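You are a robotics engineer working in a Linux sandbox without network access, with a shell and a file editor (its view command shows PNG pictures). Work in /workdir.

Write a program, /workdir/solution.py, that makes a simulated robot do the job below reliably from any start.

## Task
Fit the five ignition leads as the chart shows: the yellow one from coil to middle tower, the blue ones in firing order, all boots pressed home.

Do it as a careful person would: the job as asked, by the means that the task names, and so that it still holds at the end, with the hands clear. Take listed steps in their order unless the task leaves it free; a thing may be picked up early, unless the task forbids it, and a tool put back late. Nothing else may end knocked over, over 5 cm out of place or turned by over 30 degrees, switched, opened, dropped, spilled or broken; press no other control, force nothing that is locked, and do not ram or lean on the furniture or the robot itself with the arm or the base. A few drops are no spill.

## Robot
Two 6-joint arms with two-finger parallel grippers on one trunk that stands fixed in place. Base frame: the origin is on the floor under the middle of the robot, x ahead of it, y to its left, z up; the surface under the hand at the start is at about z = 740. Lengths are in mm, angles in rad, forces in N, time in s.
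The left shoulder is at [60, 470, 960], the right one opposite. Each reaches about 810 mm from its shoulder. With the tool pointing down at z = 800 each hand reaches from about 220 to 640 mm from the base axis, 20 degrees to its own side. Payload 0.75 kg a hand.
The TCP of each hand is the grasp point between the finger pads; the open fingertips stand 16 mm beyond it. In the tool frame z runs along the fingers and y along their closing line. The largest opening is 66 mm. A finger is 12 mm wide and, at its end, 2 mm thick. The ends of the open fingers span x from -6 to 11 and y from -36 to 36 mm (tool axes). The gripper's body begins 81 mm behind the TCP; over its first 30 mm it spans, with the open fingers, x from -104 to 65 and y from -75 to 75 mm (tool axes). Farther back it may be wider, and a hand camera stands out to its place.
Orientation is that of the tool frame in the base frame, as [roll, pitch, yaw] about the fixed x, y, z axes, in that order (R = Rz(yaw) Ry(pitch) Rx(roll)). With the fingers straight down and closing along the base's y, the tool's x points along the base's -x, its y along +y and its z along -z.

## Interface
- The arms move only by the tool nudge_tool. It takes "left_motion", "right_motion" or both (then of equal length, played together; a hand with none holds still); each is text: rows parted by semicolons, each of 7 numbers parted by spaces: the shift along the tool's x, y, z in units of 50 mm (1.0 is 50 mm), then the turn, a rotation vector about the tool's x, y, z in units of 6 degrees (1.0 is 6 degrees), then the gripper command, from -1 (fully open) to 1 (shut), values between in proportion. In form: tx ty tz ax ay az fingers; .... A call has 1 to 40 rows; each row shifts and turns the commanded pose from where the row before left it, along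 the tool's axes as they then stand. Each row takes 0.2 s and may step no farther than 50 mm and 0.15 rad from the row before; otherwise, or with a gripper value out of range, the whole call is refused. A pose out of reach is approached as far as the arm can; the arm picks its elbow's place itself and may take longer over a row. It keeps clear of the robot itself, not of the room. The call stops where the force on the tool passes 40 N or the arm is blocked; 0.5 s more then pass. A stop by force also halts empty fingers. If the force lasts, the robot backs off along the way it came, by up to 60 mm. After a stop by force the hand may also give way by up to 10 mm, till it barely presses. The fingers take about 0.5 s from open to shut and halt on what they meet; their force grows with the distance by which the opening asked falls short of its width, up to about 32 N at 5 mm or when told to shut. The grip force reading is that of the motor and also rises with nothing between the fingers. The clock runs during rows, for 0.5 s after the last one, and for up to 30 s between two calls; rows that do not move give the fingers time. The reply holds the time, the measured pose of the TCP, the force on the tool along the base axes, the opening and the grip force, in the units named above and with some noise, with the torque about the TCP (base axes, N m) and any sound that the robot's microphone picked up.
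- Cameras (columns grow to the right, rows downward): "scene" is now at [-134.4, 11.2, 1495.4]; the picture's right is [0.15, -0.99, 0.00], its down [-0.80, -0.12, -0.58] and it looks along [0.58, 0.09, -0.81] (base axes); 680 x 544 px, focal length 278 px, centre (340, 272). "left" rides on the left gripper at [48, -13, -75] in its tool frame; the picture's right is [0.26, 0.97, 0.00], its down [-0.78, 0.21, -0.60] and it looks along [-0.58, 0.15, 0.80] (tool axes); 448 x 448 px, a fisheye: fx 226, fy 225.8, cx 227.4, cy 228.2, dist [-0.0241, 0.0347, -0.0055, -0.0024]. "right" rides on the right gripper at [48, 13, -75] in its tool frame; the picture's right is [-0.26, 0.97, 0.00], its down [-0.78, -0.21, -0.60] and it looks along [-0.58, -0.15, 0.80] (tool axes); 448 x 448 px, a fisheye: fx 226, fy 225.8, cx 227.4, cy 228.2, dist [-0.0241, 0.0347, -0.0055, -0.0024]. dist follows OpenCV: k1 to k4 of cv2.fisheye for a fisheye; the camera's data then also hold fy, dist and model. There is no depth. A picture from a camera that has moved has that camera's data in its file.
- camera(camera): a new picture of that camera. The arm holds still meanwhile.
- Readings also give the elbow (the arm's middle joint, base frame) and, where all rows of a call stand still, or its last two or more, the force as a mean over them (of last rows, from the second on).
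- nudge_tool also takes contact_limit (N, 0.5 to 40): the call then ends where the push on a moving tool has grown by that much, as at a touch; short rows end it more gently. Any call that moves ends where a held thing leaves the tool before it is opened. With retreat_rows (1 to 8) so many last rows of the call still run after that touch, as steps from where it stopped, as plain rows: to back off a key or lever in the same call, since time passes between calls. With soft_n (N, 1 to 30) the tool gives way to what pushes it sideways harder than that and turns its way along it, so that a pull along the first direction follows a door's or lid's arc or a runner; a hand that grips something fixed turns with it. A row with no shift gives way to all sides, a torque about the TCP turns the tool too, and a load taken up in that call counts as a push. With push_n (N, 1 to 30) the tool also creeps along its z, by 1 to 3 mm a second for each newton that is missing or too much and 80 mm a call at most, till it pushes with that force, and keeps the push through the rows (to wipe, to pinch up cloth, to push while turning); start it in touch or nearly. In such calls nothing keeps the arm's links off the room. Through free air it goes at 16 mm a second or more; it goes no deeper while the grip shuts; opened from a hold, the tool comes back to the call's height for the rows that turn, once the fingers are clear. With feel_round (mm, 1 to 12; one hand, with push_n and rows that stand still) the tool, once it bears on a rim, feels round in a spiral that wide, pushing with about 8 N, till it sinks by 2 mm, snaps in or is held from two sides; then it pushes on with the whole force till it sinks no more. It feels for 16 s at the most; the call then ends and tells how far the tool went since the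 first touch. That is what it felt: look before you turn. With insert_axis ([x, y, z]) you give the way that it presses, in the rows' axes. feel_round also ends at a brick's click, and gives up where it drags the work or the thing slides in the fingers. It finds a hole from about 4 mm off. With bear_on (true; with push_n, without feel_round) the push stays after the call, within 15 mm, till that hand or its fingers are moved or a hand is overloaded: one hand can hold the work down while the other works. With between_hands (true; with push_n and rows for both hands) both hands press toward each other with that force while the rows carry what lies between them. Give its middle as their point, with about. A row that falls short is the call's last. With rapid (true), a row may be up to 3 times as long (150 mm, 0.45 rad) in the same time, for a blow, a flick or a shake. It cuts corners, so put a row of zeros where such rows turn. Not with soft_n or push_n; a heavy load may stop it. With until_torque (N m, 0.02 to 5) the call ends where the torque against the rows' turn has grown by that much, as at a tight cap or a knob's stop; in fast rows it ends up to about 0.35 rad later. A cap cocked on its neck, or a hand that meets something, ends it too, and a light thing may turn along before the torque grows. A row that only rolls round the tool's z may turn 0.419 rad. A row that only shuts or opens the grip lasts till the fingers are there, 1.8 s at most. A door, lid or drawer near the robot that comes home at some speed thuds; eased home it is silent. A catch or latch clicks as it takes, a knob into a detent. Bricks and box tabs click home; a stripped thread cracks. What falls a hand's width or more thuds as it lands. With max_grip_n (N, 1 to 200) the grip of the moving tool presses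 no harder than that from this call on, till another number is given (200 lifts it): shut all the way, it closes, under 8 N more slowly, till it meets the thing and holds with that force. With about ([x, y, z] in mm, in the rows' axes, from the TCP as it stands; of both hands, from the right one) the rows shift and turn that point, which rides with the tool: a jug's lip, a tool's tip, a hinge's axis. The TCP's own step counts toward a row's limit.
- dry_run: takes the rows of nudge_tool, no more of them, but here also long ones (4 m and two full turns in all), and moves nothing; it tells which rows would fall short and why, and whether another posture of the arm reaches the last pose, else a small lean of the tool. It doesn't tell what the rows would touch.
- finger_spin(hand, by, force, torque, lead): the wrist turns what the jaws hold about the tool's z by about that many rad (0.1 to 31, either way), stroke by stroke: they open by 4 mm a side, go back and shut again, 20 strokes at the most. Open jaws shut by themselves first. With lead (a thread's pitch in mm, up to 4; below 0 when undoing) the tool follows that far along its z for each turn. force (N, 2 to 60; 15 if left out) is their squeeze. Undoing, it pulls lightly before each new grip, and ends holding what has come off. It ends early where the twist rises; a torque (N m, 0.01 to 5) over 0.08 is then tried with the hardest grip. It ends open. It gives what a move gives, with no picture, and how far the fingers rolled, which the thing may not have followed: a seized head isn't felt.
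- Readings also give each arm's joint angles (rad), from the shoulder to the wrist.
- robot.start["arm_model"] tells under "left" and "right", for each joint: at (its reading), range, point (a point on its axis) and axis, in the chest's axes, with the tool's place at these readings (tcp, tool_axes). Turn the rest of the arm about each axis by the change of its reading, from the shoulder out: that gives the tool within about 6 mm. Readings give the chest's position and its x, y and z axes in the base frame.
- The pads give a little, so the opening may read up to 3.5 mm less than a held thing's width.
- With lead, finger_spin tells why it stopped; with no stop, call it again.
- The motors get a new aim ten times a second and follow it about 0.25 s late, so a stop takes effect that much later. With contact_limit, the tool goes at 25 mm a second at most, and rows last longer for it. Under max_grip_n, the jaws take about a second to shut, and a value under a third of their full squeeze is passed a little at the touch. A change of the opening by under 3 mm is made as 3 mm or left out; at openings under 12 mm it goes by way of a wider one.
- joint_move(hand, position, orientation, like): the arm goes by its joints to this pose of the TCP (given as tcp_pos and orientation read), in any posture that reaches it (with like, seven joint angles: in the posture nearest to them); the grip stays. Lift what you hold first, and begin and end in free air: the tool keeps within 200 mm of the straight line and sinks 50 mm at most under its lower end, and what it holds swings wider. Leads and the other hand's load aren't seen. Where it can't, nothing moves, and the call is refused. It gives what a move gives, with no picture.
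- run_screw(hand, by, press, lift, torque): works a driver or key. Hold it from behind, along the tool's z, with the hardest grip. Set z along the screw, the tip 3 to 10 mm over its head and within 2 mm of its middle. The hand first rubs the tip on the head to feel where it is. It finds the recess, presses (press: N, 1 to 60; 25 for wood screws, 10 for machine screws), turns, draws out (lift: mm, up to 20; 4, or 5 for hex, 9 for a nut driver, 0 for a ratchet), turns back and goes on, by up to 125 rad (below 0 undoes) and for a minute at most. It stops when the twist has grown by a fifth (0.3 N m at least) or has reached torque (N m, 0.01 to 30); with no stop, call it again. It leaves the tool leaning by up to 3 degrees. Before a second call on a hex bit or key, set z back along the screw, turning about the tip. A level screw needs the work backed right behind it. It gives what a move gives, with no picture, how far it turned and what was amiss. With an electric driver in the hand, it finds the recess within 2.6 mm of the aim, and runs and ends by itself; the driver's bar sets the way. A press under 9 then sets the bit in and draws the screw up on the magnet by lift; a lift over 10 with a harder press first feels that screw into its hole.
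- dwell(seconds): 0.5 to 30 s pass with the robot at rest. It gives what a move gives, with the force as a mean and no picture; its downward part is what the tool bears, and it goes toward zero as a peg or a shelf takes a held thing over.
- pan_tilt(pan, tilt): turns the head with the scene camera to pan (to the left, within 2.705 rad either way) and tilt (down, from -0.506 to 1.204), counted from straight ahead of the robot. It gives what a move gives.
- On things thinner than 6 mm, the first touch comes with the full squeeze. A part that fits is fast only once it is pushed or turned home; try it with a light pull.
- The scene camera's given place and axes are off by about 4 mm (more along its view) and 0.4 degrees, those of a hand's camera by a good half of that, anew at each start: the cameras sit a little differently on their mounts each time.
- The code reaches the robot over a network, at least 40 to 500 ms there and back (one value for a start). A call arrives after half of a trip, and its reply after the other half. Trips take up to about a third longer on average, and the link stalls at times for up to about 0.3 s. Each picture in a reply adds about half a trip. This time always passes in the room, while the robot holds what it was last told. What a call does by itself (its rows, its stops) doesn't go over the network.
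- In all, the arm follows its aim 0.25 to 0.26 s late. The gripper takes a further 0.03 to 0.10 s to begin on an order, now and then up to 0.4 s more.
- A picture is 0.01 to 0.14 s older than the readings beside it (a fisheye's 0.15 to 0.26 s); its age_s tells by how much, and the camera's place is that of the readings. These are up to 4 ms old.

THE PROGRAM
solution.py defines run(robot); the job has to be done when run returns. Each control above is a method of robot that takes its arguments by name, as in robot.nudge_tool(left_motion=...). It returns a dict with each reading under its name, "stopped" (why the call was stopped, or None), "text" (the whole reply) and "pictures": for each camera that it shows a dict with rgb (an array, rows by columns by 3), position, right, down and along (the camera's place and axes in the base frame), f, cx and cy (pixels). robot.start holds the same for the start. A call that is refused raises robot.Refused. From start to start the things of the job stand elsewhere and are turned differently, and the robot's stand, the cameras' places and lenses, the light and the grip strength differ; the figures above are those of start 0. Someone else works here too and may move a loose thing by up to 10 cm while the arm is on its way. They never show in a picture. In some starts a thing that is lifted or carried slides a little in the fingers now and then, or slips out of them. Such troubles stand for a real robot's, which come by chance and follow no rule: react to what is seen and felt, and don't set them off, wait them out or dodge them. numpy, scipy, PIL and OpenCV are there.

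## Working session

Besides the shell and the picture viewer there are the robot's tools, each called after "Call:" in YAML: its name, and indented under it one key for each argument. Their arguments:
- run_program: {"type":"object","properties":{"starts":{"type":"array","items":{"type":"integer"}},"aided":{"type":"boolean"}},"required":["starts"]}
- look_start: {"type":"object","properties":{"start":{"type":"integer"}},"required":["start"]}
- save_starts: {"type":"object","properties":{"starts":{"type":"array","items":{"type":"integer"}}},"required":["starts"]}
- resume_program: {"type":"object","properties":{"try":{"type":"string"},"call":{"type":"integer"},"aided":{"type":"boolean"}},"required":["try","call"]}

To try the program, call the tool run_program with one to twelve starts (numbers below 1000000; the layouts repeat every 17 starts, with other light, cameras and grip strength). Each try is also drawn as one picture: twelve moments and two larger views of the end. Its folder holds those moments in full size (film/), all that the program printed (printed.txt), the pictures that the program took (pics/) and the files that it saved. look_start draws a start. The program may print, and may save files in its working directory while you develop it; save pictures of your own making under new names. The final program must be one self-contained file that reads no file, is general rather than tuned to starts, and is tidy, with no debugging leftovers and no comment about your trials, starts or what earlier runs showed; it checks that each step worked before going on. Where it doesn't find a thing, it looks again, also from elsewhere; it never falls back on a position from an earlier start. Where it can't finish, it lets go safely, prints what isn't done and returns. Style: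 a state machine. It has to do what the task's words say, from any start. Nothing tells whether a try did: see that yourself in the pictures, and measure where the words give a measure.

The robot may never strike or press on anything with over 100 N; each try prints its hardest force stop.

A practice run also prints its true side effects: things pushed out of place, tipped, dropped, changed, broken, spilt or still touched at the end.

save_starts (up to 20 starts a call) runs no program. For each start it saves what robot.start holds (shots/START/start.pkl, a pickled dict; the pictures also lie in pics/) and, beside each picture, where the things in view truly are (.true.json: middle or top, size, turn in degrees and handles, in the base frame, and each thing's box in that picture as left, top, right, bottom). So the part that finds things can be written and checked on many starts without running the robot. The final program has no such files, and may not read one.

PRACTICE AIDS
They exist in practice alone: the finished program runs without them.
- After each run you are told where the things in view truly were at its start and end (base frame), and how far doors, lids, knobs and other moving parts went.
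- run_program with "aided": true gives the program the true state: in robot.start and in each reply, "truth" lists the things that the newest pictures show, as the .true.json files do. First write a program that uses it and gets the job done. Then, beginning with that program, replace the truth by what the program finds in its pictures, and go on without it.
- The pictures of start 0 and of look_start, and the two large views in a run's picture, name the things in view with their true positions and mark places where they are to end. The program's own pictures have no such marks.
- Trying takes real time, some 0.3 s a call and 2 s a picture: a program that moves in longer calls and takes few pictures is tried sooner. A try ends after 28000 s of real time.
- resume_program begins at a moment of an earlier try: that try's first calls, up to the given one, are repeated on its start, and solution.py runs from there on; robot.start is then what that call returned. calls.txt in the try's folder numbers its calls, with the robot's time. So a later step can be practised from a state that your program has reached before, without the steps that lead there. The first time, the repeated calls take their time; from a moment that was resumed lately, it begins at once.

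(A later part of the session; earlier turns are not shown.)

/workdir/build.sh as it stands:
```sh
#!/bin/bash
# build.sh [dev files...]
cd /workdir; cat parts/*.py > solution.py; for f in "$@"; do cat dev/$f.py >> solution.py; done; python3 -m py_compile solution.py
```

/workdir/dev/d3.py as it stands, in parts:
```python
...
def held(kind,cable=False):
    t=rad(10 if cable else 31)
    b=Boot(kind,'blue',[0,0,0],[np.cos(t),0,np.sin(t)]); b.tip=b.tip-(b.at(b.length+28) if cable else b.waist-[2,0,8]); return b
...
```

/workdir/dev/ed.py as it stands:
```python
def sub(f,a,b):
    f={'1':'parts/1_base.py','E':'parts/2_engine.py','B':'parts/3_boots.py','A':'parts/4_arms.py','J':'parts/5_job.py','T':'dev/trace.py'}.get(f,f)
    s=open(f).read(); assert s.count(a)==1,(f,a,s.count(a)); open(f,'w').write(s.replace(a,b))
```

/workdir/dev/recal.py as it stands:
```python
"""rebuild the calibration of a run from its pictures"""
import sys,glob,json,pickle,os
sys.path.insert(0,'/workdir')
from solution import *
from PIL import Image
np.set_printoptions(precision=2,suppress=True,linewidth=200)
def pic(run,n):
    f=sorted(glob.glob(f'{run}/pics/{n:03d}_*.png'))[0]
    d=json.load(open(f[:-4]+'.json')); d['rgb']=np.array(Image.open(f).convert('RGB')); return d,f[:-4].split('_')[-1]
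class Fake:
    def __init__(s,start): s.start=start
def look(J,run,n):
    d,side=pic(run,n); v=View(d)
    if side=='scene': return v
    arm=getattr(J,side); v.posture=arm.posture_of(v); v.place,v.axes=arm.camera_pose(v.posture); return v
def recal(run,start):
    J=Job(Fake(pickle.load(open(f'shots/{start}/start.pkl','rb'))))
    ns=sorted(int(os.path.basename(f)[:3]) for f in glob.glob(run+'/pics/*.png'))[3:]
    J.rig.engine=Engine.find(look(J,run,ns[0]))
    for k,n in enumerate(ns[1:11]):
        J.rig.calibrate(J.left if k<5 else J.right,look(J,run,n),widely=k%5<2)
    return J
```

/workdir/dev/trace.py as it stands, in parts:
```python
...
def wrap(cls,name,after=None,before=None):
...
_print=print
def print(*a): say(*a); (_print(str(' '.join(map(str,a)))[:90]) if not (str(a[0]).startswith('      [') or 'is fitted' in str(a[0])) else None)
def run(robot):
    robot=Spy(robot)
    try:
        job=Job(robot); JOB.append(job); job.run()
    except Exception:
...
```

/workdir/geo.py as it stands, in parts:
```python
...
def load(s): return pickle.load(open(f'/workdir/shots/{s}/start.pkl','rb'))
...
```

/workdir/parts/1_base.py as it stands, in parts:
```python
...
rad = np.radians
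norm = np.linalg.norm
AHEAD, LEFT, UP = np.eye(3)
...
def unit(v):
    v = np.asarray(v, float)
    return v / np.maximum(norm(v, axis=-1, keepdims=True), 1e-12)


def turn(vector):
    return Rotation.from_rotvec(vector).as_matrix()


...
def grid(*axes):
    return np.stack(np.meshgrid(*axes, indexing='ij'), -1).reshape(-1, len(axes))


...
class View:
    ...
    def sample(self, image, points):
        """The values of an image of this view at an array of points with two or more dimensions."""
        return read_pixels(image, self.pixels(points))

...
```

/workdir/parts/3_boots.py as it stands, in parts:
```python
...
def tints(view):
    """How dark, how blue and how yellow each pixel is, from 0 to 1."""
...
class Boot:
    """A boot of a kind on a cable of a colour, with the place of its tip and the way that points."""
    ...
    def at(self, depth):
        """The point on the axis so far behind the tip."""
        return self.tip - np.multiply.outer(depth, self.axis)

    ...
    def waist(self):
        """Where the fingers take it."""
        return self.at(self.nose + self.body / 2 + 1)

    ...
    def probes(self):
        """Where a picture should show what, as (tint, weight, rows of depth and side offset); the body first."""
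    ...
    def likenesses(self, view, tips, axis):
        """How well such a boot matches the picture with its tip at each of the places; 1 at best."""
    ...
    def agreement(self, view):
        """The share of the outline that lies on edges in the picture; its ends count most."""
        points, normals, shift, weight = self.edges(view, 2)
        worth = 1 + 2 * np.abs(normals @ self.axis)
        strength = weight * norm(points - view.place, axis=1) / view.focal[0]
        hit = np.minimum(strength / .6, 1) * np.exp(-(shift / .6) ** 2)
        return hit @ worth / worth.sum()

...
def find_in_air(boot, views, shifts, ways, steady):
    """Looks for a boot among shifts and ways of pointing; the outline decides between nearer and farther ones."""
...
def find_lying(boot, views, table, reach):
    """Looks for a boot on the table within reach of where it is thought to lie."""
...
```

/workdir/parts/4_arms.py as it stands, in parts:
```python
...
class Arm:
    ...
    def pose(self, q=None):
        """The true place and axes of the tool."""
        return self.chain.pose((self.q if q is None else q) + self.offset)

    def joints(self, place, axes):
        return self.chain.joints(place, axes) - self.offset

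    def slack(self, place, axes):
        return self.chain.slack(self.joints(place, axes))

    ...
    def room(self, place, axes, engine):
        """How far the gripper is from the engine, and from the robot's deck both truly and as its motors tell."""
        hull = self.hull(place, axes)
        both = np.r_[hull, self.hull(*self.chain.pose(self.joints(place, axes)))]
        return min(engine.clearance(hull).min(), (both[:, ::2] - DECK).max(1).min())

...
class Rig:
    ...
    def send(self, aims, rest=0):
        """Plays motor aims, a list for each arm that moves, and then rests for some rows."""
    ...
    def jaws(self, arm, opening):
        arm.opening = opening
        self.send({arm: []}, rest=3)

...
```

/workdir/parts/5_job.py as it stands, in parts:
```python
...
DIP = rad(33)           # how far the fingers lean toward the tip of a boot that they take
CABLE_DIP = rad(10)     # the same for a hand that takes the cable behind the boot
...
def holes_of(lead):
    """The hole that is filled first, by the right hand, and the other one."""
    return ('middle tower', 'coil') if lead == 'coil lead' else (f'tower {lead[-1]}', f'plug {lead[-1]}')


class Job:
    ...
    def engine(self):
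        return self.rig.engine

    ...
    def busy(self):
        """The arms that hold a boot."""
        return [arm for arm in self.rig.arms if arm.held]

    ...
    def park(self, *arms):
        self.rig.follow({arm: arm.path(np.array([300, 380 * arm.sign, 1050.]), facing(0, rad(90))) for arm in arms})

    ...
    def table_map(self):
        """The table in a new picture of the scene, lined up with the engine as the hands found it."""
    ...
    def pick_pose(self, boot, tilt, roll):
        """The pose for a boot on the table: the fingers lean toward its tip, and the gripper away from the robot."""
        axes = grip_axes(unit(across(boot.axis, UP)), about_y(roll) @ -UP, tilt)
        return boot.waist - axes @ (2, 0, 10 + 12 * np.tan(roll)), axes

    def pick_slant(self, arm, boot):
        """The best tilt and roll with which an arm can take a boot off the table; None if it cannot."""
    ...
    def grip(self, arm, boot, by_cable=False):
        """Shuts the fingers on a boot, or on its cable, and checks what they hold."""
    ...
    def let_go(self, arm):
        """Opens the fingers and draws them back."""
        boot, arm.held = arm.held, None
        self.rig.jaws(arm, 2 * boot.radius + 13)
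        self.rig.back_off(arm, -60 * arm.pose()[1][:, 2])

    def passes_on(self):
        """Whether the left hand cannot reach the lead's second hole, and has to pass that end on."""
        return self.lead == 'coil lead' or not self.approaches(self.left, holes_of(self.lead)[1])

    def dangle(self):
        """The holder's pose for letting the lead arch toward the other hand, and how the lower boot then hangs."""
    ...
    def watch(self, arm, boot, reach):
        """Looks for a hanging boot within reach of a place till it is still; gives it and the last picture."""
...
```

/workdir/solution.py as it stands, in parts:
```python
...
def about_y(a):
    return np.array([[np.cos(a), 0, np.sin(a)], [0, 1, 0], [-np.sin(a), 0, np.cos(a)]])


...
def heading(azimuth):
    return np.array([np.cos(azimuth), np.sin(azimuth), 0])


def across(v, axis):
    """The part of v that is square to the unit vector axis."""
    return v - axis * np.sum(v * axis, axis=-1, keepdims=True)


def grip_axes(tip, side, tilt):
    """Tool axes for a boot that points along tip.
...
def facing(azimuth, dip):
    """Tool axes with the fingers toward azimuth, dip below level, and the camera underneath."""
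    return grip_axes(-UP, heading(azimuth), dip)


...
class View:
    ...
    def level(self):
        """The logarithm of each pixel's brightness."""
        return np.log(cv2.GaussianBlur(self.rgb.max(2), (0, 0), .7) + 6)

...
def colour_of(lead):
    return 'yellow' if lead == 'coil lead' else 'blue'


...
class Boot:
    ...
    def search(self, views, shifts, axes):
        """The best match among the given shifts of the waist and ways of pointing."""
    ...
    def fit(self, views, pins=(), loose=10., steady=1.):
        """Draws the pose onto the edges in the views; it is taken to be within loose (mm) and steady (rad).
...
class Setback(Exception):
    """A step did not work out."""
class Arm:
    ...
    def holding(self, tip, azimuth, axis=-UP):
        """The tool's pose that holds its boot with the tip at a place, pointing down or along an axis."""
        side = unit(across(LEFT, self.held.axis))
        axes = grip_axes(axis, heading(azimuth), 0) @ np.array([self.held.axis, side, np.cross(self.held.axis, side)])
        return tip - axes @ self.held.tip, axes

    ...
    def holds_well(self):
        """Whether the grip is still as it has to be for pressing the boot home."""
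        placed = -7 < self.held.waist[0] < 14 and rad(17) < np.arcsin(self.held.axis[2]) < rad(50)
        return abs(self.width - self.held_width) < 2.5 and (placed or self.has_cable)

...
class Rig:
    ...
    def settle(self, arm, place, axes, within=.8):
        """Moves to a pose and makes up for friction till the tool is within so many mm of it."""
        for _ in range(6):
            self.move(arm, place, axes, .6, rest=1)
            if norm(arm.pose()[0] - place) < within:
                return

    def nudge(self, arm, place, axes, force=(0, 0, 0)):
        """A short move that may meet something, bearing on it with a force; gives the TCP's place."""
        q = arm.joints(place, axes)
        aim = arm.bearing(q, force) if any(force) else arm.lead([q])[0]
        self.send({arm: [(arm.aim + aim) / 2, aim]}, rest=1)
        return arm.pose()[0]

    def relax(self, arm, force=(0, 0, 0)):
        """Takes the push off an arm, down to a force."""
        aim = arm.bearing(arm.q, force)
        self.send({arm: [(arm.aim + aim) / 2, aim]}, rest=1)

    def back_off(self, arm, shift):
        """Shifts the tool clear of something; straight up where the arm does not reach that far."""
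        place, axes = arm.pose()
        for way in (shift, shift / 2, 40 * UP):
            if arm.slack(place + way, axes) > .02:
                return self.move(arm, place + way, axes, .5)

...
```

View /workdir/view/b.png

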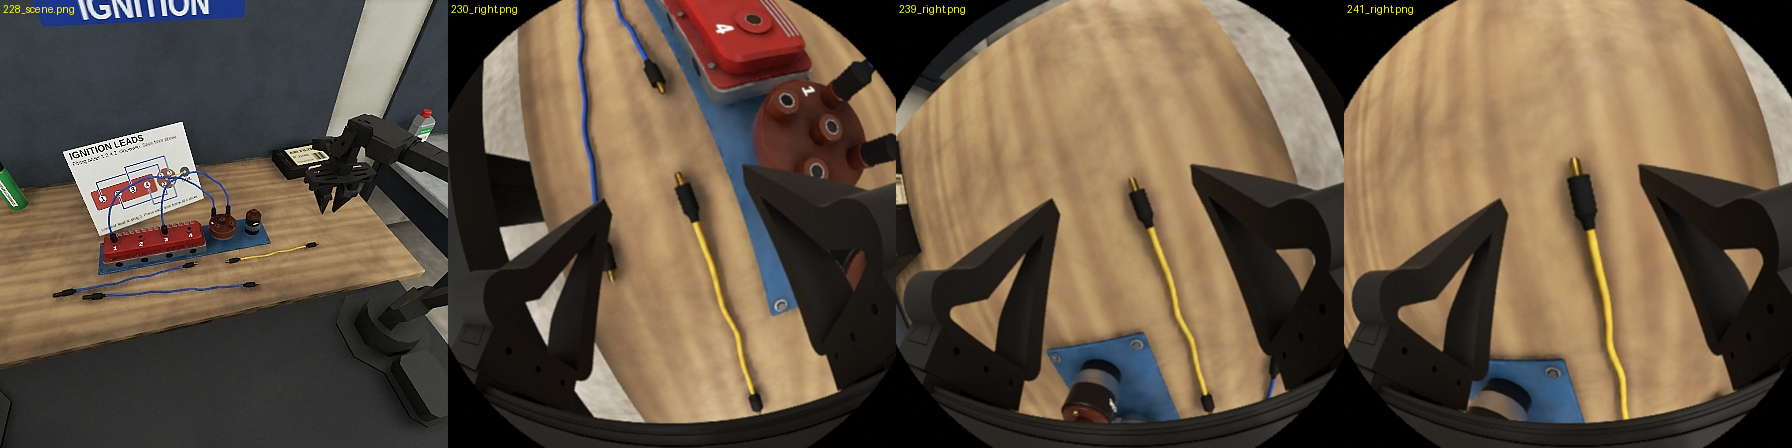

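View /workdir/view/a.png

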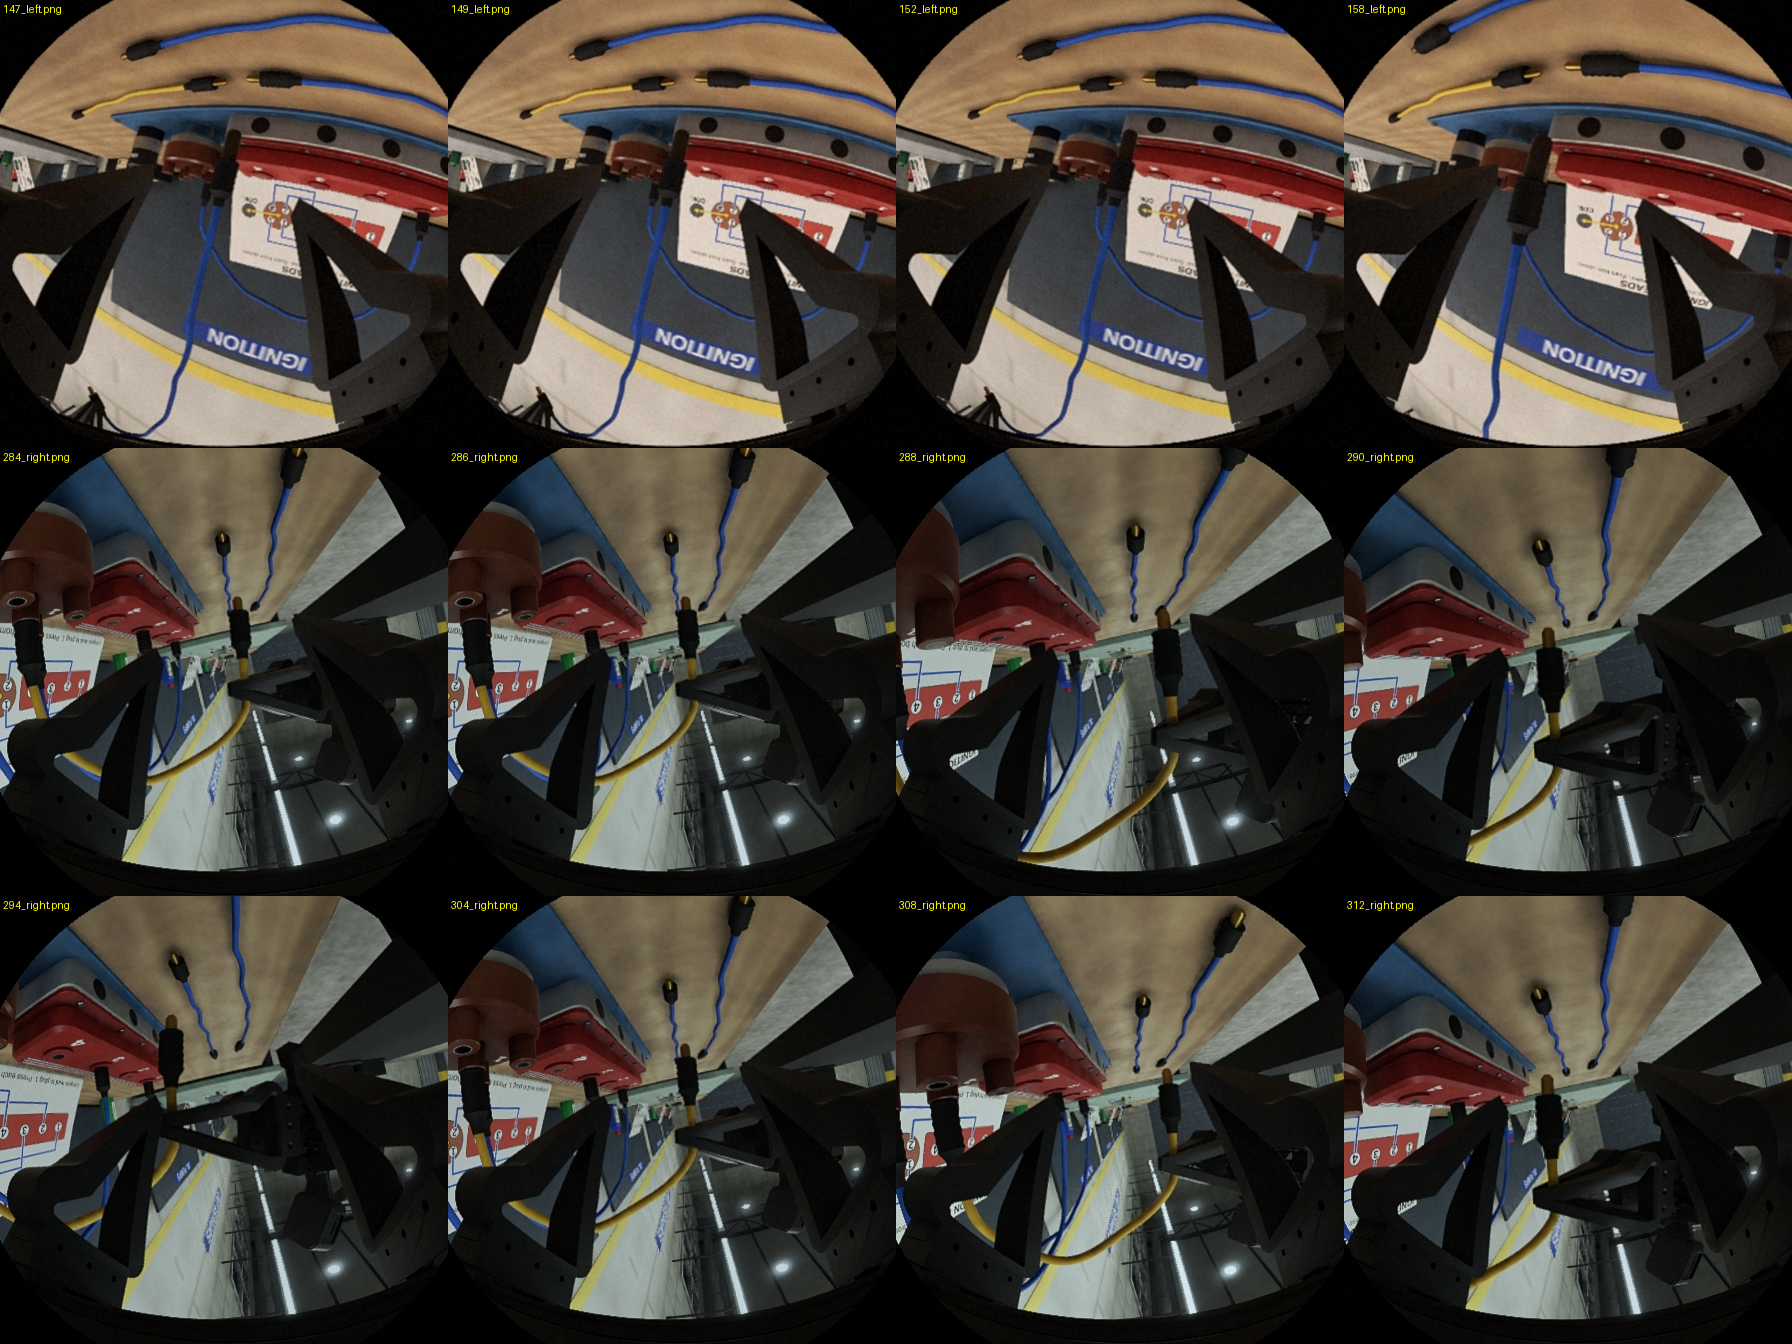

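Call:
save_starts:
  starts: [103,104]

```text
shots/103: start.pkl, pics/000_scene.true.json, pics/000_right.true.json, pics/000_left.true.json
shots/104: start.pkl, pics/000_scene.true.json, pics/000_right.true.json, pics/000_left.true.json
```

```bash
cd /workdir && cat > dev/t2.py <<'EOF'
from recal import *
def stage1(b,v,reach=50):
    steps=np.linspace(-reach,reach,37)
    ways=[turn(l*unit(b.waist-v.place))@b.axis for l in rad([0,-12,12,-24,24])]
    return find_in_air(b,[v],grid(steps,steps,steps[5:-5]),ways,rad(5))
def stage2(f,pair):
    ray=unit(f.waist-pair[0].place); s=np.arange(-9,9.1,1.5)
    return find_in_air(f,pair,grid(np.arange(-45,45.1,1.5),s,s)@np.array([ray,unit(np.cross(UP,ray)),UP]),[f.axis],rad(2))
def parts(b,v):
    side=unit(np.cross(b.axis,b.tip-v.place)); return [round(float(v.sample(tints(v)[t],b.at(r[:,0])+r[:,1:]*side).mean()),2) for t,w,r in b.probes()],round(float(b.likenesses(v,b.tip[None],b.axis)[0]),2),round(float(b.agreement(v)),2)
run='runs/030_start104'; J=recal(run,104)
b=Boot('tower','yellow',J.engine.at((-120,80,835)),-UP)
for a,bs in ((286,(288,290,292,294)),(306,(310,312))):
    v=look(J,run,a); f=stage1(b,v,25); print(a,f.waist,round(f.likeness,2),parts(f,v))
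    for n in bs:
        u=look(J,run,n); g=stage2(f,[v,u]); print('   ',n,g.waist,g.axis,round(g.likeness,2),parts(g,u))
J.seated=list(holes_of('lead 1')); J.holder=J.right; J.right.held=Boot('tower','blue',(26,0,19),(.85,0,.53)); lower=J.dangle()[2]
for a in (145,147,149,152,154,156):
    v=look(J,run,a); f=stage1(lower,v); print(a,f.waist,round(f.likeness,2),parts(f,v))
u=look(J,run,158); g=stage2(f,[v,u]); print('   ',g.waist,g.axis,round(g.likeness,2),parts(g,u))
run='runs/030_start103'; J=recal(run,103); J.rig.scene=lambda: look(J,run,228)
T=J.table_map()
for b in T.boots:
    if b.colour=='yellow':
        print(b.waist,b.axis,J.pick_slant(J.right,b))
        if b.waist[1]>-300:
            f=find_lying(b,[look(J,run,230)],J.engine.table,30); print(f.waist,f.axis,f.likeness,J.pick_slant(J.right,f))
            for t in (32,26,18,8,-5,-20):
                for x in (b,f):
                    p,a=J.pick_pose(x,rad(t),0); print('  ',t,[round(float(J.right.slack(p+h*UP,a)),2) for h in (-5,60,120)],round(float(J.right.room(p,a,J.engine)),1),np.degrees(J.right.joints(p,a)),end='')
                print()
EOF
python3 dev/t2.py
```

```text
286 [404.17 -37.73 862.86] 0.82 ([1.0, 1.0, 0.63, 0.11, 0.35, 0.75, 0.0], 0.78, 0.87)
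    288 [404.32 -39.89 863.26] [-0.14  0.08 -0.99] 0.78 ([1.0, 1.0, 0.63, 0.33, 0.38, 0.67, 0.0], 0.74, 0.82)
    290 [404.24 -39.45 863.05] [-0.14  0.08 -0.99] 0.79 ([1.0, 1.0, 0.51, 0.18, 0.39, 0.67, 0.02], 0.71, 0.87)
    292 [404.27 -40.71 863.69] [-0.14  0.11 -0.98] 0.77 ([1.0, 1.0, 0.56, 0.0, 0.38, 0.67, 0.0], 0.72, 0.89)
    294 [404.27 -39.78 863.16] [-0.15  0.1  -0.98] 0.76 ([1.0, 1.0, 0.47, 0.16, 0.43, 0.33, 0.0], 0.53, 0.93)
306 [402.97 -38.88 862.5 ] 0.76 ([1.0, 1.0, 0.3, 0.12, 0.48, 0.67, 0.0], 0.66, 0.86)
    310 [403.08 -39.79 862.73] [-0.14  0.11 -0.98] 0.78 ([1.0, 1.0, 0.65, 0.65, 0.77, 0.68, 0.0], 0.75, 0.85)
    312 [403.07 -40.01 862.62] [-0.14  0.11 -0.98] 0.78 ([1.0, 1.0, 0.66, 0.13, 0.37, 0.67, 0.0], 0.75, 0.84)
145 [396.32 -12.95 852.65] 0.8 ([1.0, 1.0, 1.0, 0.53, 0.44, 1.0, 0.29], 0.91, 0.7)
147 [396.16 -12.02 853.14] 0.81 ([1.0, 1.0, 1.0, 0.51, 0.45, 1.0, 0.28], 0.91, 0.71)
149 [396.48 -12.16 853.04] 0.81 ([1.0, 1.0, 1.0, 0.5, 0.37, 1.0, 0.28], 0.91, 0.72)
152 [396.65 -12.33 852.98] 0.81 ([1.0, 1.0, 1.0, 0.51, 0.46, 1.0, 0.25], 0.92, 0.71)
154 [396.02 -12.05 853.19] 0.81 ([1.0, 1.0, 1.0, 0.47, 0.28, 1.0, 0.27], 0.91, 0.71)
156 [396.19 -12.11 853.11] 0.81 ([1.0, 1.0, 1.0, 0.47, 0.26, 1.0, 0.27], 0.91, 0.72)
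    [393.32 -11.07 853.56] [ 0.03 -0.   -1.  ] 0.79 ([1.0, 1.0, 1.0, 0.69, 1.0, 1.0, 0.03], 0.98, 0.62)
[ 415.   -192.5   748.56] [0.13 0.99 0.  ] (np.float64(0.5585053606381855), np.float64(0.0))
[ 412.79 -188.47  747.65] [-0.    1.    0.04] 0.9680156 None
   32 [0.33, 0.42, 0.54] 20.5 [ 27.33  33.84 113.22  59.64  30.51  68.76]   32 [0.41, 0.51, 0.62] 7.3 [ 26.91  35.35 110.02  54.02  35.27  67.42]
   26 [0.31, 0.43, 0.57] 11.5 [ 29.68  33.3  110.77  43.71  29.59  85.97]   26 [0.38, 0.51, 0.64] 5.1 [ 29.38  34.64 108.1   41.14  33.97  81.47]
   18 [0.35, 0.5, 0.66] 4.4 [ 32.78  33.52 106.79  23.36  32.16 107.68]   18 [0.41, 0.55, 0.71] 5.1 [ 32.7   34.57 104.84  23.66  35.31 100.25]
   8 [0.49, 0.64, 0.78] 2.2 [ 36.48  35.23 100.78   5.02  39.94 127.14]   8 [0.51, 0.66, 0.82] 5.1 [ 36.73  35.84  99.76   5.79  41.22 119.21]
   -5 [0.52, 0.6, 0.61] -0.8 [ 40.81  39.57  91.44  -8.66  53.74 141.24]   -5 [0.52, 0.65, 0.73] 5.1 [ 41.56  39.58  91.64  -9.23  53.1  134.66]
   -20 [0.39, 0.48, 0.52] -3.4 [ 44.99  47.12  78.68 -17.54  71.51 148.9 ]   -20 [0.4, 0.53, 0.61] 5.1 [ 46.29  46.4   80.37 -19.54  69.3  143.82]
[ 417.5  -470.5   748.56] [ 0.13 -0.99  0.  ] (np.float64(0.5585053606381855), np.float64(0.0))
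```

```bash
cd /workdir && PYTHONPATH=dev python3 - <<'EOF'
from ed import sub
sub('B', '''def colour_of(lead):
    return 'yellow' if lead == 'coil lead' else 'blue'


''', '')
sub('J', '''        """The pose for a boot on the table: the fingers lean toward its tip, and the gripper away from the robot."""
        axes = grip_axes(unit(across(boot.axis, UP)), about_y(roll) @ -UP, tilt)
        return boot.waist - axes @ (2, 0, 10 + 12 * np.tan(roll)), axes

    def pick_slant(self, arm, boot):
        """The best tilt and roll with which an arm can take a boot off the table; None if it cannot."""
        for roll, tilt in rad(grid([0, 7, 14, 20, 26], [32, 26, 18, 8, -5, -20])):
            place, axes = self.pick_pose(boot, tilt, roll)
            if (min(arm.slack(place + height * UP, axes) for height in (-5, 60, 120)) > .08
                    and arm.room(place, axes, self.engine) > 10):
                return tilt, roll
        return None
''', '''        """The pose for a boot on the table: the fingers lean toward its tip, and the gripper away from the robot."""
        axes = grip_axes(unit(across(boot.axis, UP)), about_y(roll) @ -UP, tilt)
        return boot.waist - axes @ (2, 0, 10 + 12 * np.tan(abs(roll))), axes

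    def pick_slant(self, arm, boot, caution=1.):
        """The best tilt and roll with which an arm can take a boot off the table; None if it cannot."""
        for roll, tilt in rad(grid([0, -7, 7, -14, 14, 20, 26], [32, 26, 18, 8, -5, -20])):
            place, axes = self.pick_pose(boot, tilt, roll)
            if (min(arm.slack(place + height * UP, axes) for height in (-5, 60, 120)) > .08 * caution
                    and arm.room(place, axes, self.engine) > 10 * caution):
                return tilt, roll
        return None
''')
sub('J', "+ .7 * stays + .5 * tilt - roll\n", "+ .7 * stays + .5 * tilt - abs(roll)\n")
sub('J', '''            slant = self.pick_slant(arm, boot)
            if boot.likeness < .72 or not slant:
                raise Setback('the boot is not where it was seen')
''', '''            if boot.likeness < .72:
                raise Setback('the boot is not where it was seen')
            slant = self.pick_slant(arm, boot) or self.pick_slant(arm, boot, .5)
            if not slant:
                raise Setback(f'the {arm.side} hand does not get at the boot')
''')
sub('J', "arm.opening = 2 * boot.radius + 15 - 14 * slant[1]", "arm.opening = 2 * boot.radius + 15 - 14 * abs(slant[1])")
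sub('J', '''            found = boot.search([view], shifts, ways).fit([view], steady=rad(5))
            if found.likeness < .5 or last and''', '''            found = find_in_air(boot, [view], shifts, ways, rad(5))
            if found.likeness < .4 or last and''')
sub('J', '''        rig, axes, views = self.rig, facing(azimuth, DIP), []
        steps = np.arange(-18, 18.1, 1.5)
        arm.opening = 66
''', '''        rig, axes, views = self.rig, facing(azimuth, DIP), []
        steps = np.arange(-9, 9.1, 1.5)
        arm.opening = 66
''')
sub('J', '''                pair = [views[0], rig.look(arm)]
                found = boot.search(pair, grid(steps, steps, steps / 2), [boot.axis]).fit(pair, steady=rad(2))
                if found.likeness > .75:
                    return found
            else:
                found, view = self.watch(arm, boot, reach)
                if found.likeness > .72:
                    boot, views = found, [view]
        return None

    def take(self, arm, boot, azimuth, by_cable=False):
        """Takes an upright boot from the side; or its cable, so that the other hand can take the boot."""
        axes = grip_axes(boot.axis, heading(azimuth), CABLE_DIP if by_cable else DIP)
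        place = boot.at(boot.length + 28) if by_cable else boot.waist - axes @ (2, 0, 5)
        arm.opening = 2 * boot.radius + 16
''', '''                ray = unit(boot.waist - views[0].place)
                shifts = grid(np.arange(-30, 30.1, 1.5), steps, steps) @ np.array([ray, np.cross(UP, ray), UP])
                found = find_in_air(boot, [*views, rig.look(arm)], shifts, [boot.axis], rad(2))
                if found.likeness > .64:
                    return found
            else:
                found, view = self.watch(arm, boot, reach)
                if found.likeness > .56:
                    boot, views = found, [view]
        return None

    def take_pose(self, boot, azimuth, by_cable):
        axes = grip_axes(boot.axis, heading(azimuth), CABLE_DIP if by_cable else DIP)
        return boot.at(boot.length + 28) if by_cable else boot.waist - axes @ (2, 0, 5), axes

    def take_hanging(self, arm, boot, wish, by_cable=False):
        """Takes a boot that may hang askew, from as near an azimuth as the wrist allows without winding round."""
        def worth(azimuth):
            q = arm.joints(*self.take_pose(boot, azimuth, by_cable))
            return min(arm.chain.slack(q), .2) - .1 * abs(azimuth - wish) - (np.abs(q - arm.q).max() > 2)

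        self.take(arm, boot, max(wish + rad(np.arange(-40, 41, 5)), key=worth), by_cable)

    def take(self, arm, boot, azimuth, by_cable=False):
        """Takes an upright boot from the side; or its cable, so that the other hand can take the boot."""
        place, axes = self.take_pose(boot, azimuth, by_cable)
        arm.opening = 2 * boot.radius + 16
''')
sub('J', "self.take(arm, boot, azimuth, by_cable=arm is self.left and self.passes_on())", "self.take_hanging(arm, boot, azimuth, by_cable=arm is self.left and self.passes_on())")
sub('J', "        self.take(right, boot, azimuth)\n", "        self.take_hanging(right, boot, azimuth)\n")
sub('J', '''    def feel_in(self, arm, mouth, azimuth, spread):
        """Sets the boot's nose down on the likeliest places for a hole till it sinks in; tells if it did.

        The nearer the hole, the lower the rounded nose comes to rest: so each touch tells where to try next.
        """
        rig, radius, steps = self.rig, arm.held.nose_radius, np.arange(-6, 6.1, .25)
''', '''    def touch(self, arm, aim, azimuth, level):
        """Sets the boot's nose down at a place, and bears on it the harder the deeper it gets below a level.

        Gives where the tip came to rest, and lifts it again; gives None if it has sunk into the hole instead.
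        """
        def sunk():
            return level - arm.boot().tip[2] > SUNK

        rig = self.rig
        try:
            rig.settle(arm, *arm.holding(aim + 3 * UP, azimuth))
            for depth, force, due in ((1, 0, -9), (5, 0, 1.8), (9, 3, 2.2), (10, 9, SUNK)):
                rig.nudge(arm, *arm.holding(aim - depth * UP, azimuth), -force * UP)
                tip = arm.boot().tip
                if sunk() or level - tip[2] < due:
                    break
            if force and not sunk():    # a nose that is wedged in the lip may slip in as the load changes
                rig.relax(arm, -2 * UP)
            if not sunk():
                rig.nudge(arm, *arm.holding(aim + 4 * UP, azimuth))
        except Setback:
            if not (sunk() and arm.holds_well()):
                raise
        return None if sunk() else tip

    def feel_in(self, arm, mouth, azimuth, spread):
        """Touches the likeliest places for a hole till the boot's nose sinks in; tells if it did.

        The nearer the hole, the lower the rounded nose comes to rest: so each touch tells where to try next.
        """
        radius, steps = arm.held.nose_radius, np.arange(-6, 6.1, .25)
''')
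sub('J', '''            rig.settle(arm, *arm.holding(aim + 3 * UP, azimuth))
            for depth, force, due in ((1, 0, -9), (5, 0, 1.8), (9, 3, 2.2), (10, 9, 6.5)):
                rig.nudge(arm, *arm.holding(aim - depth * UP, azimuth), -force * UP)
                tip = arm.boot().tip
                if mouth[2] - tip[2] > 6.5:
                    return True
                if mouth[2] - tip[2] < due:
                    break
            gap =''', '''            tip = self.touch(arm, aim, azimuth, mouth[2])
            if tip is None:
                return True
            gap =''')
sub('J', '''            odds *= 1 - .8 * np.exp(-gap ** 4)
            rig.nudge(arm, *arm.holding(aim + 4 * UP, azimuth))
''', '''            odds *= 1 - .8 * np.exp(-gap ** 4)
''')
sub('J', "PUSHES = (4,", "SUNK = 6.5              # a nose that is this deep in its hole has found it\nPUSHES = (4,")
sub('J', '''            if place[2] < 930:
                with contextlib.suppress(Setback):
                    rig.back_off(arm, 45 * UP if arm.held else -60 * axes[:, 2])
        if not self.surveyed:
''', '''            for _ in range(3 * (place[2] < (930 if arm.held else 1000))):
                with contextlib.suppress(Setback):
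                    rig.back_off(arm, 45 * UP if arm.held else -60 * axes[:, 2])
                    break
        if not self.surveyed:
''')
sub('J', '''        for arm in self.busy:
            if arm.width < 2:
                arm.held = None
        for arm in rig.arms:
''', '''        for arm in self.busy:
            if arm.width < 2 or self.strikes > 5:      # lost, or so caught up that it cannot even be laid down
                arm.held = None
        for arm in rig.arms:
''')
EOF
sed -i 's/self.strikes > 5:      # lost/self.strikes > 5:   # lost/' parts/5_job.py; ./build.sh && awk 'length > 120 {print FILENAME": "FNR": "length}' solution.py; grep -n "def recover" -A40 parts/5_job.py
```

```text
566:    def recover(self):
567-        """Finds out what the hands still hold, draws them clear, and goes on from there."""
568-        rig = self.rig
569-        rig.call('dwell', seconds=1)
570-        for arm in self.busy:
571-            if arm.width < 2 or self.strikes > 5:   # lost, or so caught up that it cannot even be laid down
572-                arm.held = None
573-        for arm in rig.arms:
574-            if not arm.held:
575-                rig.jaws(arm, max(arm.opening, 32))
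576-            place, axes = arm.pose()
577-            for _ in range(3 * (place[2] < (930 if arm.held else 1000))):
578-                with contextlib.suppress(Setback):
579-                    rig.back_off(arm, 45 * UP if arm.held else -60 * axes[:, 2])
580-                    break
581-        if not self.surveyed:
582-            return self.survey
583-        if not self.busy:
584-            return self.choose
585-        if self.landing and self.strikes <= 2:
586-            return self.draw_in
587-        if self.strikes > 2 or not all(arm.holds_well() for arm in self.busy):
588-            return self.lay_down
589-        if self.plugged:
590-            if len(self.busy) == 2:
591-                self.let_go(self.left)
592-                self.park(self.left)
593-            return self.pass_on if self.left.held and self.passes_on() else self.seat_second
594-        if len(self.busy) == 2:
595-            return self.carry
596-        self.holder = self.busy[0]
597-        self.park(rig.other(self.holder))
598-        return self.lay_down if self.holder.has_cable else self.hang
599-
600-    def laid(self, arm, way, y):
601-        """The pose in which an arm's boot is just over the table, pointing a way, with its cable beginning at y."""
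602-        axes = grip_axes(way, -UP, rad(25))
603-        root = axes @ arm.held.at(arm.held.length)
604-        return np.array([self.lane, y - root[1], self.engine.table + 28]), axes
605-
606-    def lay_down(self):
```

```bash
cd /workdir && PYTHONPATH=dev python3 - <<'EOF'
from ed import sub
sub('J', '''    def recover(self):
        """Finds out what the hands still hold, draws them clear, and goes on from there."""
''', '''    def draw_clear(self, arm):
        """Lifts a low boot, which may jam in its hole at first; or opens empty fingers and draws them back."""
        if not arm.held:
            self.rig.jaws(arm, max(arm.opening, 32))
        place, axes = arm.pose()
        if place[2] < (930 if arm.held else 1000):
            for _ in range(3):
                with contextlib.suppress(Setback):
                    return self.rig.back_off(arm, 45 * UP if arm.held else -60 * axes[:, 2])

    def recover(self):
        """Finds out what the hands still hold, draws them clear, and goes on from there."""
''')
sub('J', '''            if not arm.held:
                rig.jaws(arm, max(arm.opening, 32))
            place, axes = arm.pose()
            for _ in range(3 * (place[2] < (930 if arm.held else 1000))):
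                with contextlib.suppress(Setback):
                    rig.back_off(arm, 45 * UP if arm.held else -60 * axes[:, 2])
                    break
''', '''            self.draw_clear(arm)
''')
sub('J', "self.strikes = 0        # setbacks since a boot was last picked up or seated", "self.strikes = 0        # setbacks since the hands were last empty or a boot was seated")
sub('J', '''        self.park(*self.rig.arms)
        if self.rig.popped:
            return self.press_again
''', '''        self.park(*self.rig.arms)
        self.strikes = 0
        if self.rig.popped:
            return self.press_again
''')
sub('J', '''        self.grip(arm, boot)
        self.strikes = 0
''', '''        self.grip(arm, boot)
''')
sub('J', '''        self.let_go(arm)
        self.strikes = 0
        return self.choose
''', '''        self.let_go(arm)
        return self.choose
''')
EOF
ls shots | tr '\n' ' '; python3 - <<'EOF'
import pickle
for s in (2,5,6,13): print(s,pickle.load(open(f'/workdir/shots/{s}/start.pkl','rb'))['left_tcp_pos'])
EOF
cat > dev/faults.py <<'EOF'

# ======== fault injection (development only)
def lose(s,*arms):
    for a in arms: a.opening=30
    s.rig.send({a:[] for a in arms},rest=6)
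    for a in arms: a.opening=0
    s.rig.send({a:[] for a in arms},rest=3)
    raise Setback('INJECTED slip '+' '.join(f'{a.side} {a.width}' for a in arms))
def strikes(s): s.strikes=2; raise Setback('INJECTED strikes')
def pop(s): s.rig.popped=True
PLANS={'A':{('lead 1','catch'):lambda s:lose(s,s.holder),('lead 3','seat_first'):lambda s:lose(s,s.left),('coil lead','pass_on'):lambda s:lose(s,s.left),
            ('lead 2','seat_second'):pop,('lead 4','seat_second'):strikes},
       'B':{('lead 1','seat_second'):lambda s:lose(s,s.left),('lead 3','seat_first'):lambda s:lose(s,s.right),('coil lead','seat_second'):lambda s:lose(s,s.right),
            ('lead 2','seat_second'):lambda s:lose(s,s.busy[-1]),('lead 4','seat_first'):lambda s:lose(s,s.left,s.right)}}
PLAN={}
def inject(n):
    def before(s):
        f=PLAN.pop((s.lead,n),None)
        if f: f(s)
    wrap(Job,n,before=before)
for n in 'catch seat_first pass_on seat_second'.split(): inject(n)
_run=run
def run(robot):
    p=np.array(robot.start['left_tcp_pos'])
    k=min(WHO,key=lambda w:norm(np.array(w[0])-p))[1]; PLAN.update(PLANS[k]); _print('plan',k); _run(robot)
PATIENCE=16
EOF
```

```text
0 1 10 103 104 108 11 12 13 14 15 16 2 3 4 5 6 7 8 9 2 [265.7, 117.0, 1077.6]
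5 [330.2, 127.9, 997.6]
6 [342.3, 91.2, 996.8]
13 [340.1, 100.2, 1035.1]
```

```bash
cd /workdir && cat >> dev/faults.py <<'EOF'
WHO=[([265.7, 117.0, 1077.6],'A'),([330.2, 127.9, 997.6],'B'),([342.3, 91.2, 996.8],'B'),([340.1, 100.2, 1035.1],'A')]
EOF
./build.sh hooks trace faults
```

```text
(no output)
```

Call:
run_program:
  starts: [2,6]
  aided: true

```text
start 2: the program ran to its end; ended at 2049 s after 1001 calls; force stops 0; side effects: none; picture: runs/034_start2/film.png
truly, at the start (base frame, mm): blue plug lead middle [310.0, -32.0, 747.0]; plug boot middle [371.0, 242.0, 750.0], turned 145.0 degrees; tower boot middle [277.0, -303.0, 748.0], turned 175.0 degrees; blue plug lead middle [322.0, 136.0, 744.0]; plug boot middle [332.0, 375.0, 749.0], turned 169.0 degrees; tower boot middle [331.0, -98.0, 748.0], turned 180.0 degrees; blue plug lead middle [350.0, -96.0, 744.0]; plug boot middle [356.0, 145.0, 749.0], turned 176.0 degrees; tower boot middle [344.0, -330.0, 748.0], turned 179.0 degrees; blue plug lead middle [396.0, 201.0, 745.0]; plug boot middle [398.0, 397.0, 749.0], turned 179.0 degrees; tower boot middle [394.0, 12.0, 748.0], turned 179.0 degrees; yellow coil lead middle [411.0, -206.0, 745.0]; tower boot middle [400.0, -62.0, 748.0], turned -176.0 degrees; tower boot middle [421.0, -350.0, 748.0], turned -176.0 degrees
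truly, at the end (base frame, mm): blue plug lead middle [539.0, 75.0, 955.0]; plug boot middle [525.0, 225.0, 821.0], turned -114.0 degrees; tower boot middle [550.0, -105.0, 846.0], turned 22.0 degrees; blue plug lead middle [465.0, -290.0, 835.0]; plug boot middle [506.0, -188.0, 772.0], turned -94.0 degrees; tower boot middle [382.0, -432.0, 751.0], turned -141.0 degrees; blue plug lead middle [544.0, -37.0, 951.0]; plug boot middle [525.0, 65.0, 821.0], turned -159.0 degrees; tower boot middle [550.0, -155.0, 846.0], turned 23.0 degrees; blue plug lead middle [367.0, 266.0, 745.0]; plug boot middle [367.0, 461.0, 749.0], turned -177.0 degrees; tower boot middle [365.0, 77.0, 748.0], turned -179.0 degrees; yellow coil lead middle [542.0, -203.0, 909.0]; tower boot middle [530.0, -242.0, 858.0], turned 33.0 degrees; tower boot middle [525.0, -130.0, 846.0], turned -112.0 degrees
plan A
catch: INJECTED slip right 13.8
catch: no boot hangs where the length of the lead would put it
seat_first: INJECTED slip left 2.2
pass_on: INJECTED slip left 0.0
catch: no boot hangs where the length of the lead would put it
catch: no boot hangs where the length of the lead would put it
catch: no boot hangs where the length of the lead would put it
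catch: no boot hangs where the length of the lead would put it
catch: no boot hangs where the length of the lead would put it
catch: no boot hangs where the length of the lead would put it
catch: no boot hangs where the length of the lead would put it
catch: no boot hangs where the length of the lead would put it
catch: no boot hangs where the length of the lead would put it
catch: no boot hangs where the length of the lead would put it
catch: no boot hangs where the length of the lead would put it
catch: no boot hangs where the length of the lead would put it
not done: lead 2, lead 4

start 6: the program ran to its end; ended at 1844 s after 1016 calls; force stops 7, the hardest at 40 N; side effects: none; picture: runs/034_start6/film.png
truly, at the start (base frame, mm): blue plug lead middle [331.0, -86.0, 744.0]; plug boot middle [314.0, 194.0, 749.0], turned -177.0 degrees; tower boot middle [348.0, -360.0, 748.0], turned -177.0 degrees; blue plug lead middle [388.0, 82.0, 744.0]; plug boot middle [395.0, 323.0, 749.0], turned 178.0 degrees; tower boot middle [381.0, -152.0, 748.0], turned 178.0 degrees; blue plug lead middle [405.0, -193.0, 744.0]; plug boot middle [416.0, 48.0, 749.0], turned 177.0 degrees; tower boot middle [394.0, -427.0, 748.0], turned 177.0 degrees; blue plug lead middle [471.0, 107.0, 745.0]; plug boot middle [479.0, 303.0, 749.0], turned 178.0 degrees; tower boot middle [463.0, -82.0, 748.0], turned 178.0 degrees; yellow coil lead middle [486.0, -345.0, 745.0]; tower boot middle [460.0, -204.0, 748.0], turned -169.0 degrees; tower boot middle [512.0, -487.0, 748.0], turned -170.0 degrees
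truly, at the end (base frame, mm): blue plug lead middle [608.0, -30.0, 954.0]; plug boot middle [575.0, 125.0, 821.0], turned -156.0 degrees; tower boot middle [600.0, -205.0, 846.0], turned 19.0 degrees; blue plug lead middle [604.0, -136.0, 949.0]; plug boot middle [575.0, -35.0, 821.0], turned -175.0 degrees; tower boot middle [600.0, -255.0, 846.0], turned 13.0 degrees; blue plug lead middle [579.0, -76.0, 944.0]; plug boot middle [575.0, 45.0, 821.0], turned -59.0 degrees; tower boot middle [550.0, -205.0, 846.0], turned -111.0 degrees; blue plug lead middle [354.0, 248.0, 749.0]; plug boot middle [386.0, 352.0, 750.0], turned -80.0 degrees; tower boot middle [496.0, 199.0, 749.0], turned 122.0 degrees; yellow coil lead middle [590.0, -292.0, 922.0]; tower boot middle [580.0, -342.0, 858.0], turned -83.0 degrees; tower boot middle [575.0, -230.0, 846.0], turned 25.0 degrees
plan B
seat_second: INJECTED slip left 0.0
seat_first: INJECTED slip right 0.0
hang: stopped in row 17 (left hand): the force on the tool passed its limit at 40 N (the r
hang: stopped in row 9 (left hand): the force on the tool passed its limit at 40 N (the re
lay_down: stopped in row 4 (left hand): the force on the tool passed its limit at 40 N (th
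lay_down: stopped in row 4 (left hand): the force on the tool passed its limit at 40 N (th
lay_down: stopped in row 4 (left hand): the force on the tool passed its limit at 40 N (th
seat_second: INJECTED slip right 0.0
turn_over: an arm fell short
seat_second: INJECTED slip left 0.0
catch: the left fingers shut to 1.8 mm, so not on the lead
seat_first: INJECTED slip left 3.0 right 3.9
lay_down: stopped in row 17 (left hand): the force on the tool passed its limit at 40 N (t
lay_down: stopped in row 9 (left hand): the force on the tool passed its limit at 40 N (th
catch: no boot hangs where the length of the lead would put it
catch: no boot hangs where the length of the lead would put it
not done: lead 4
```

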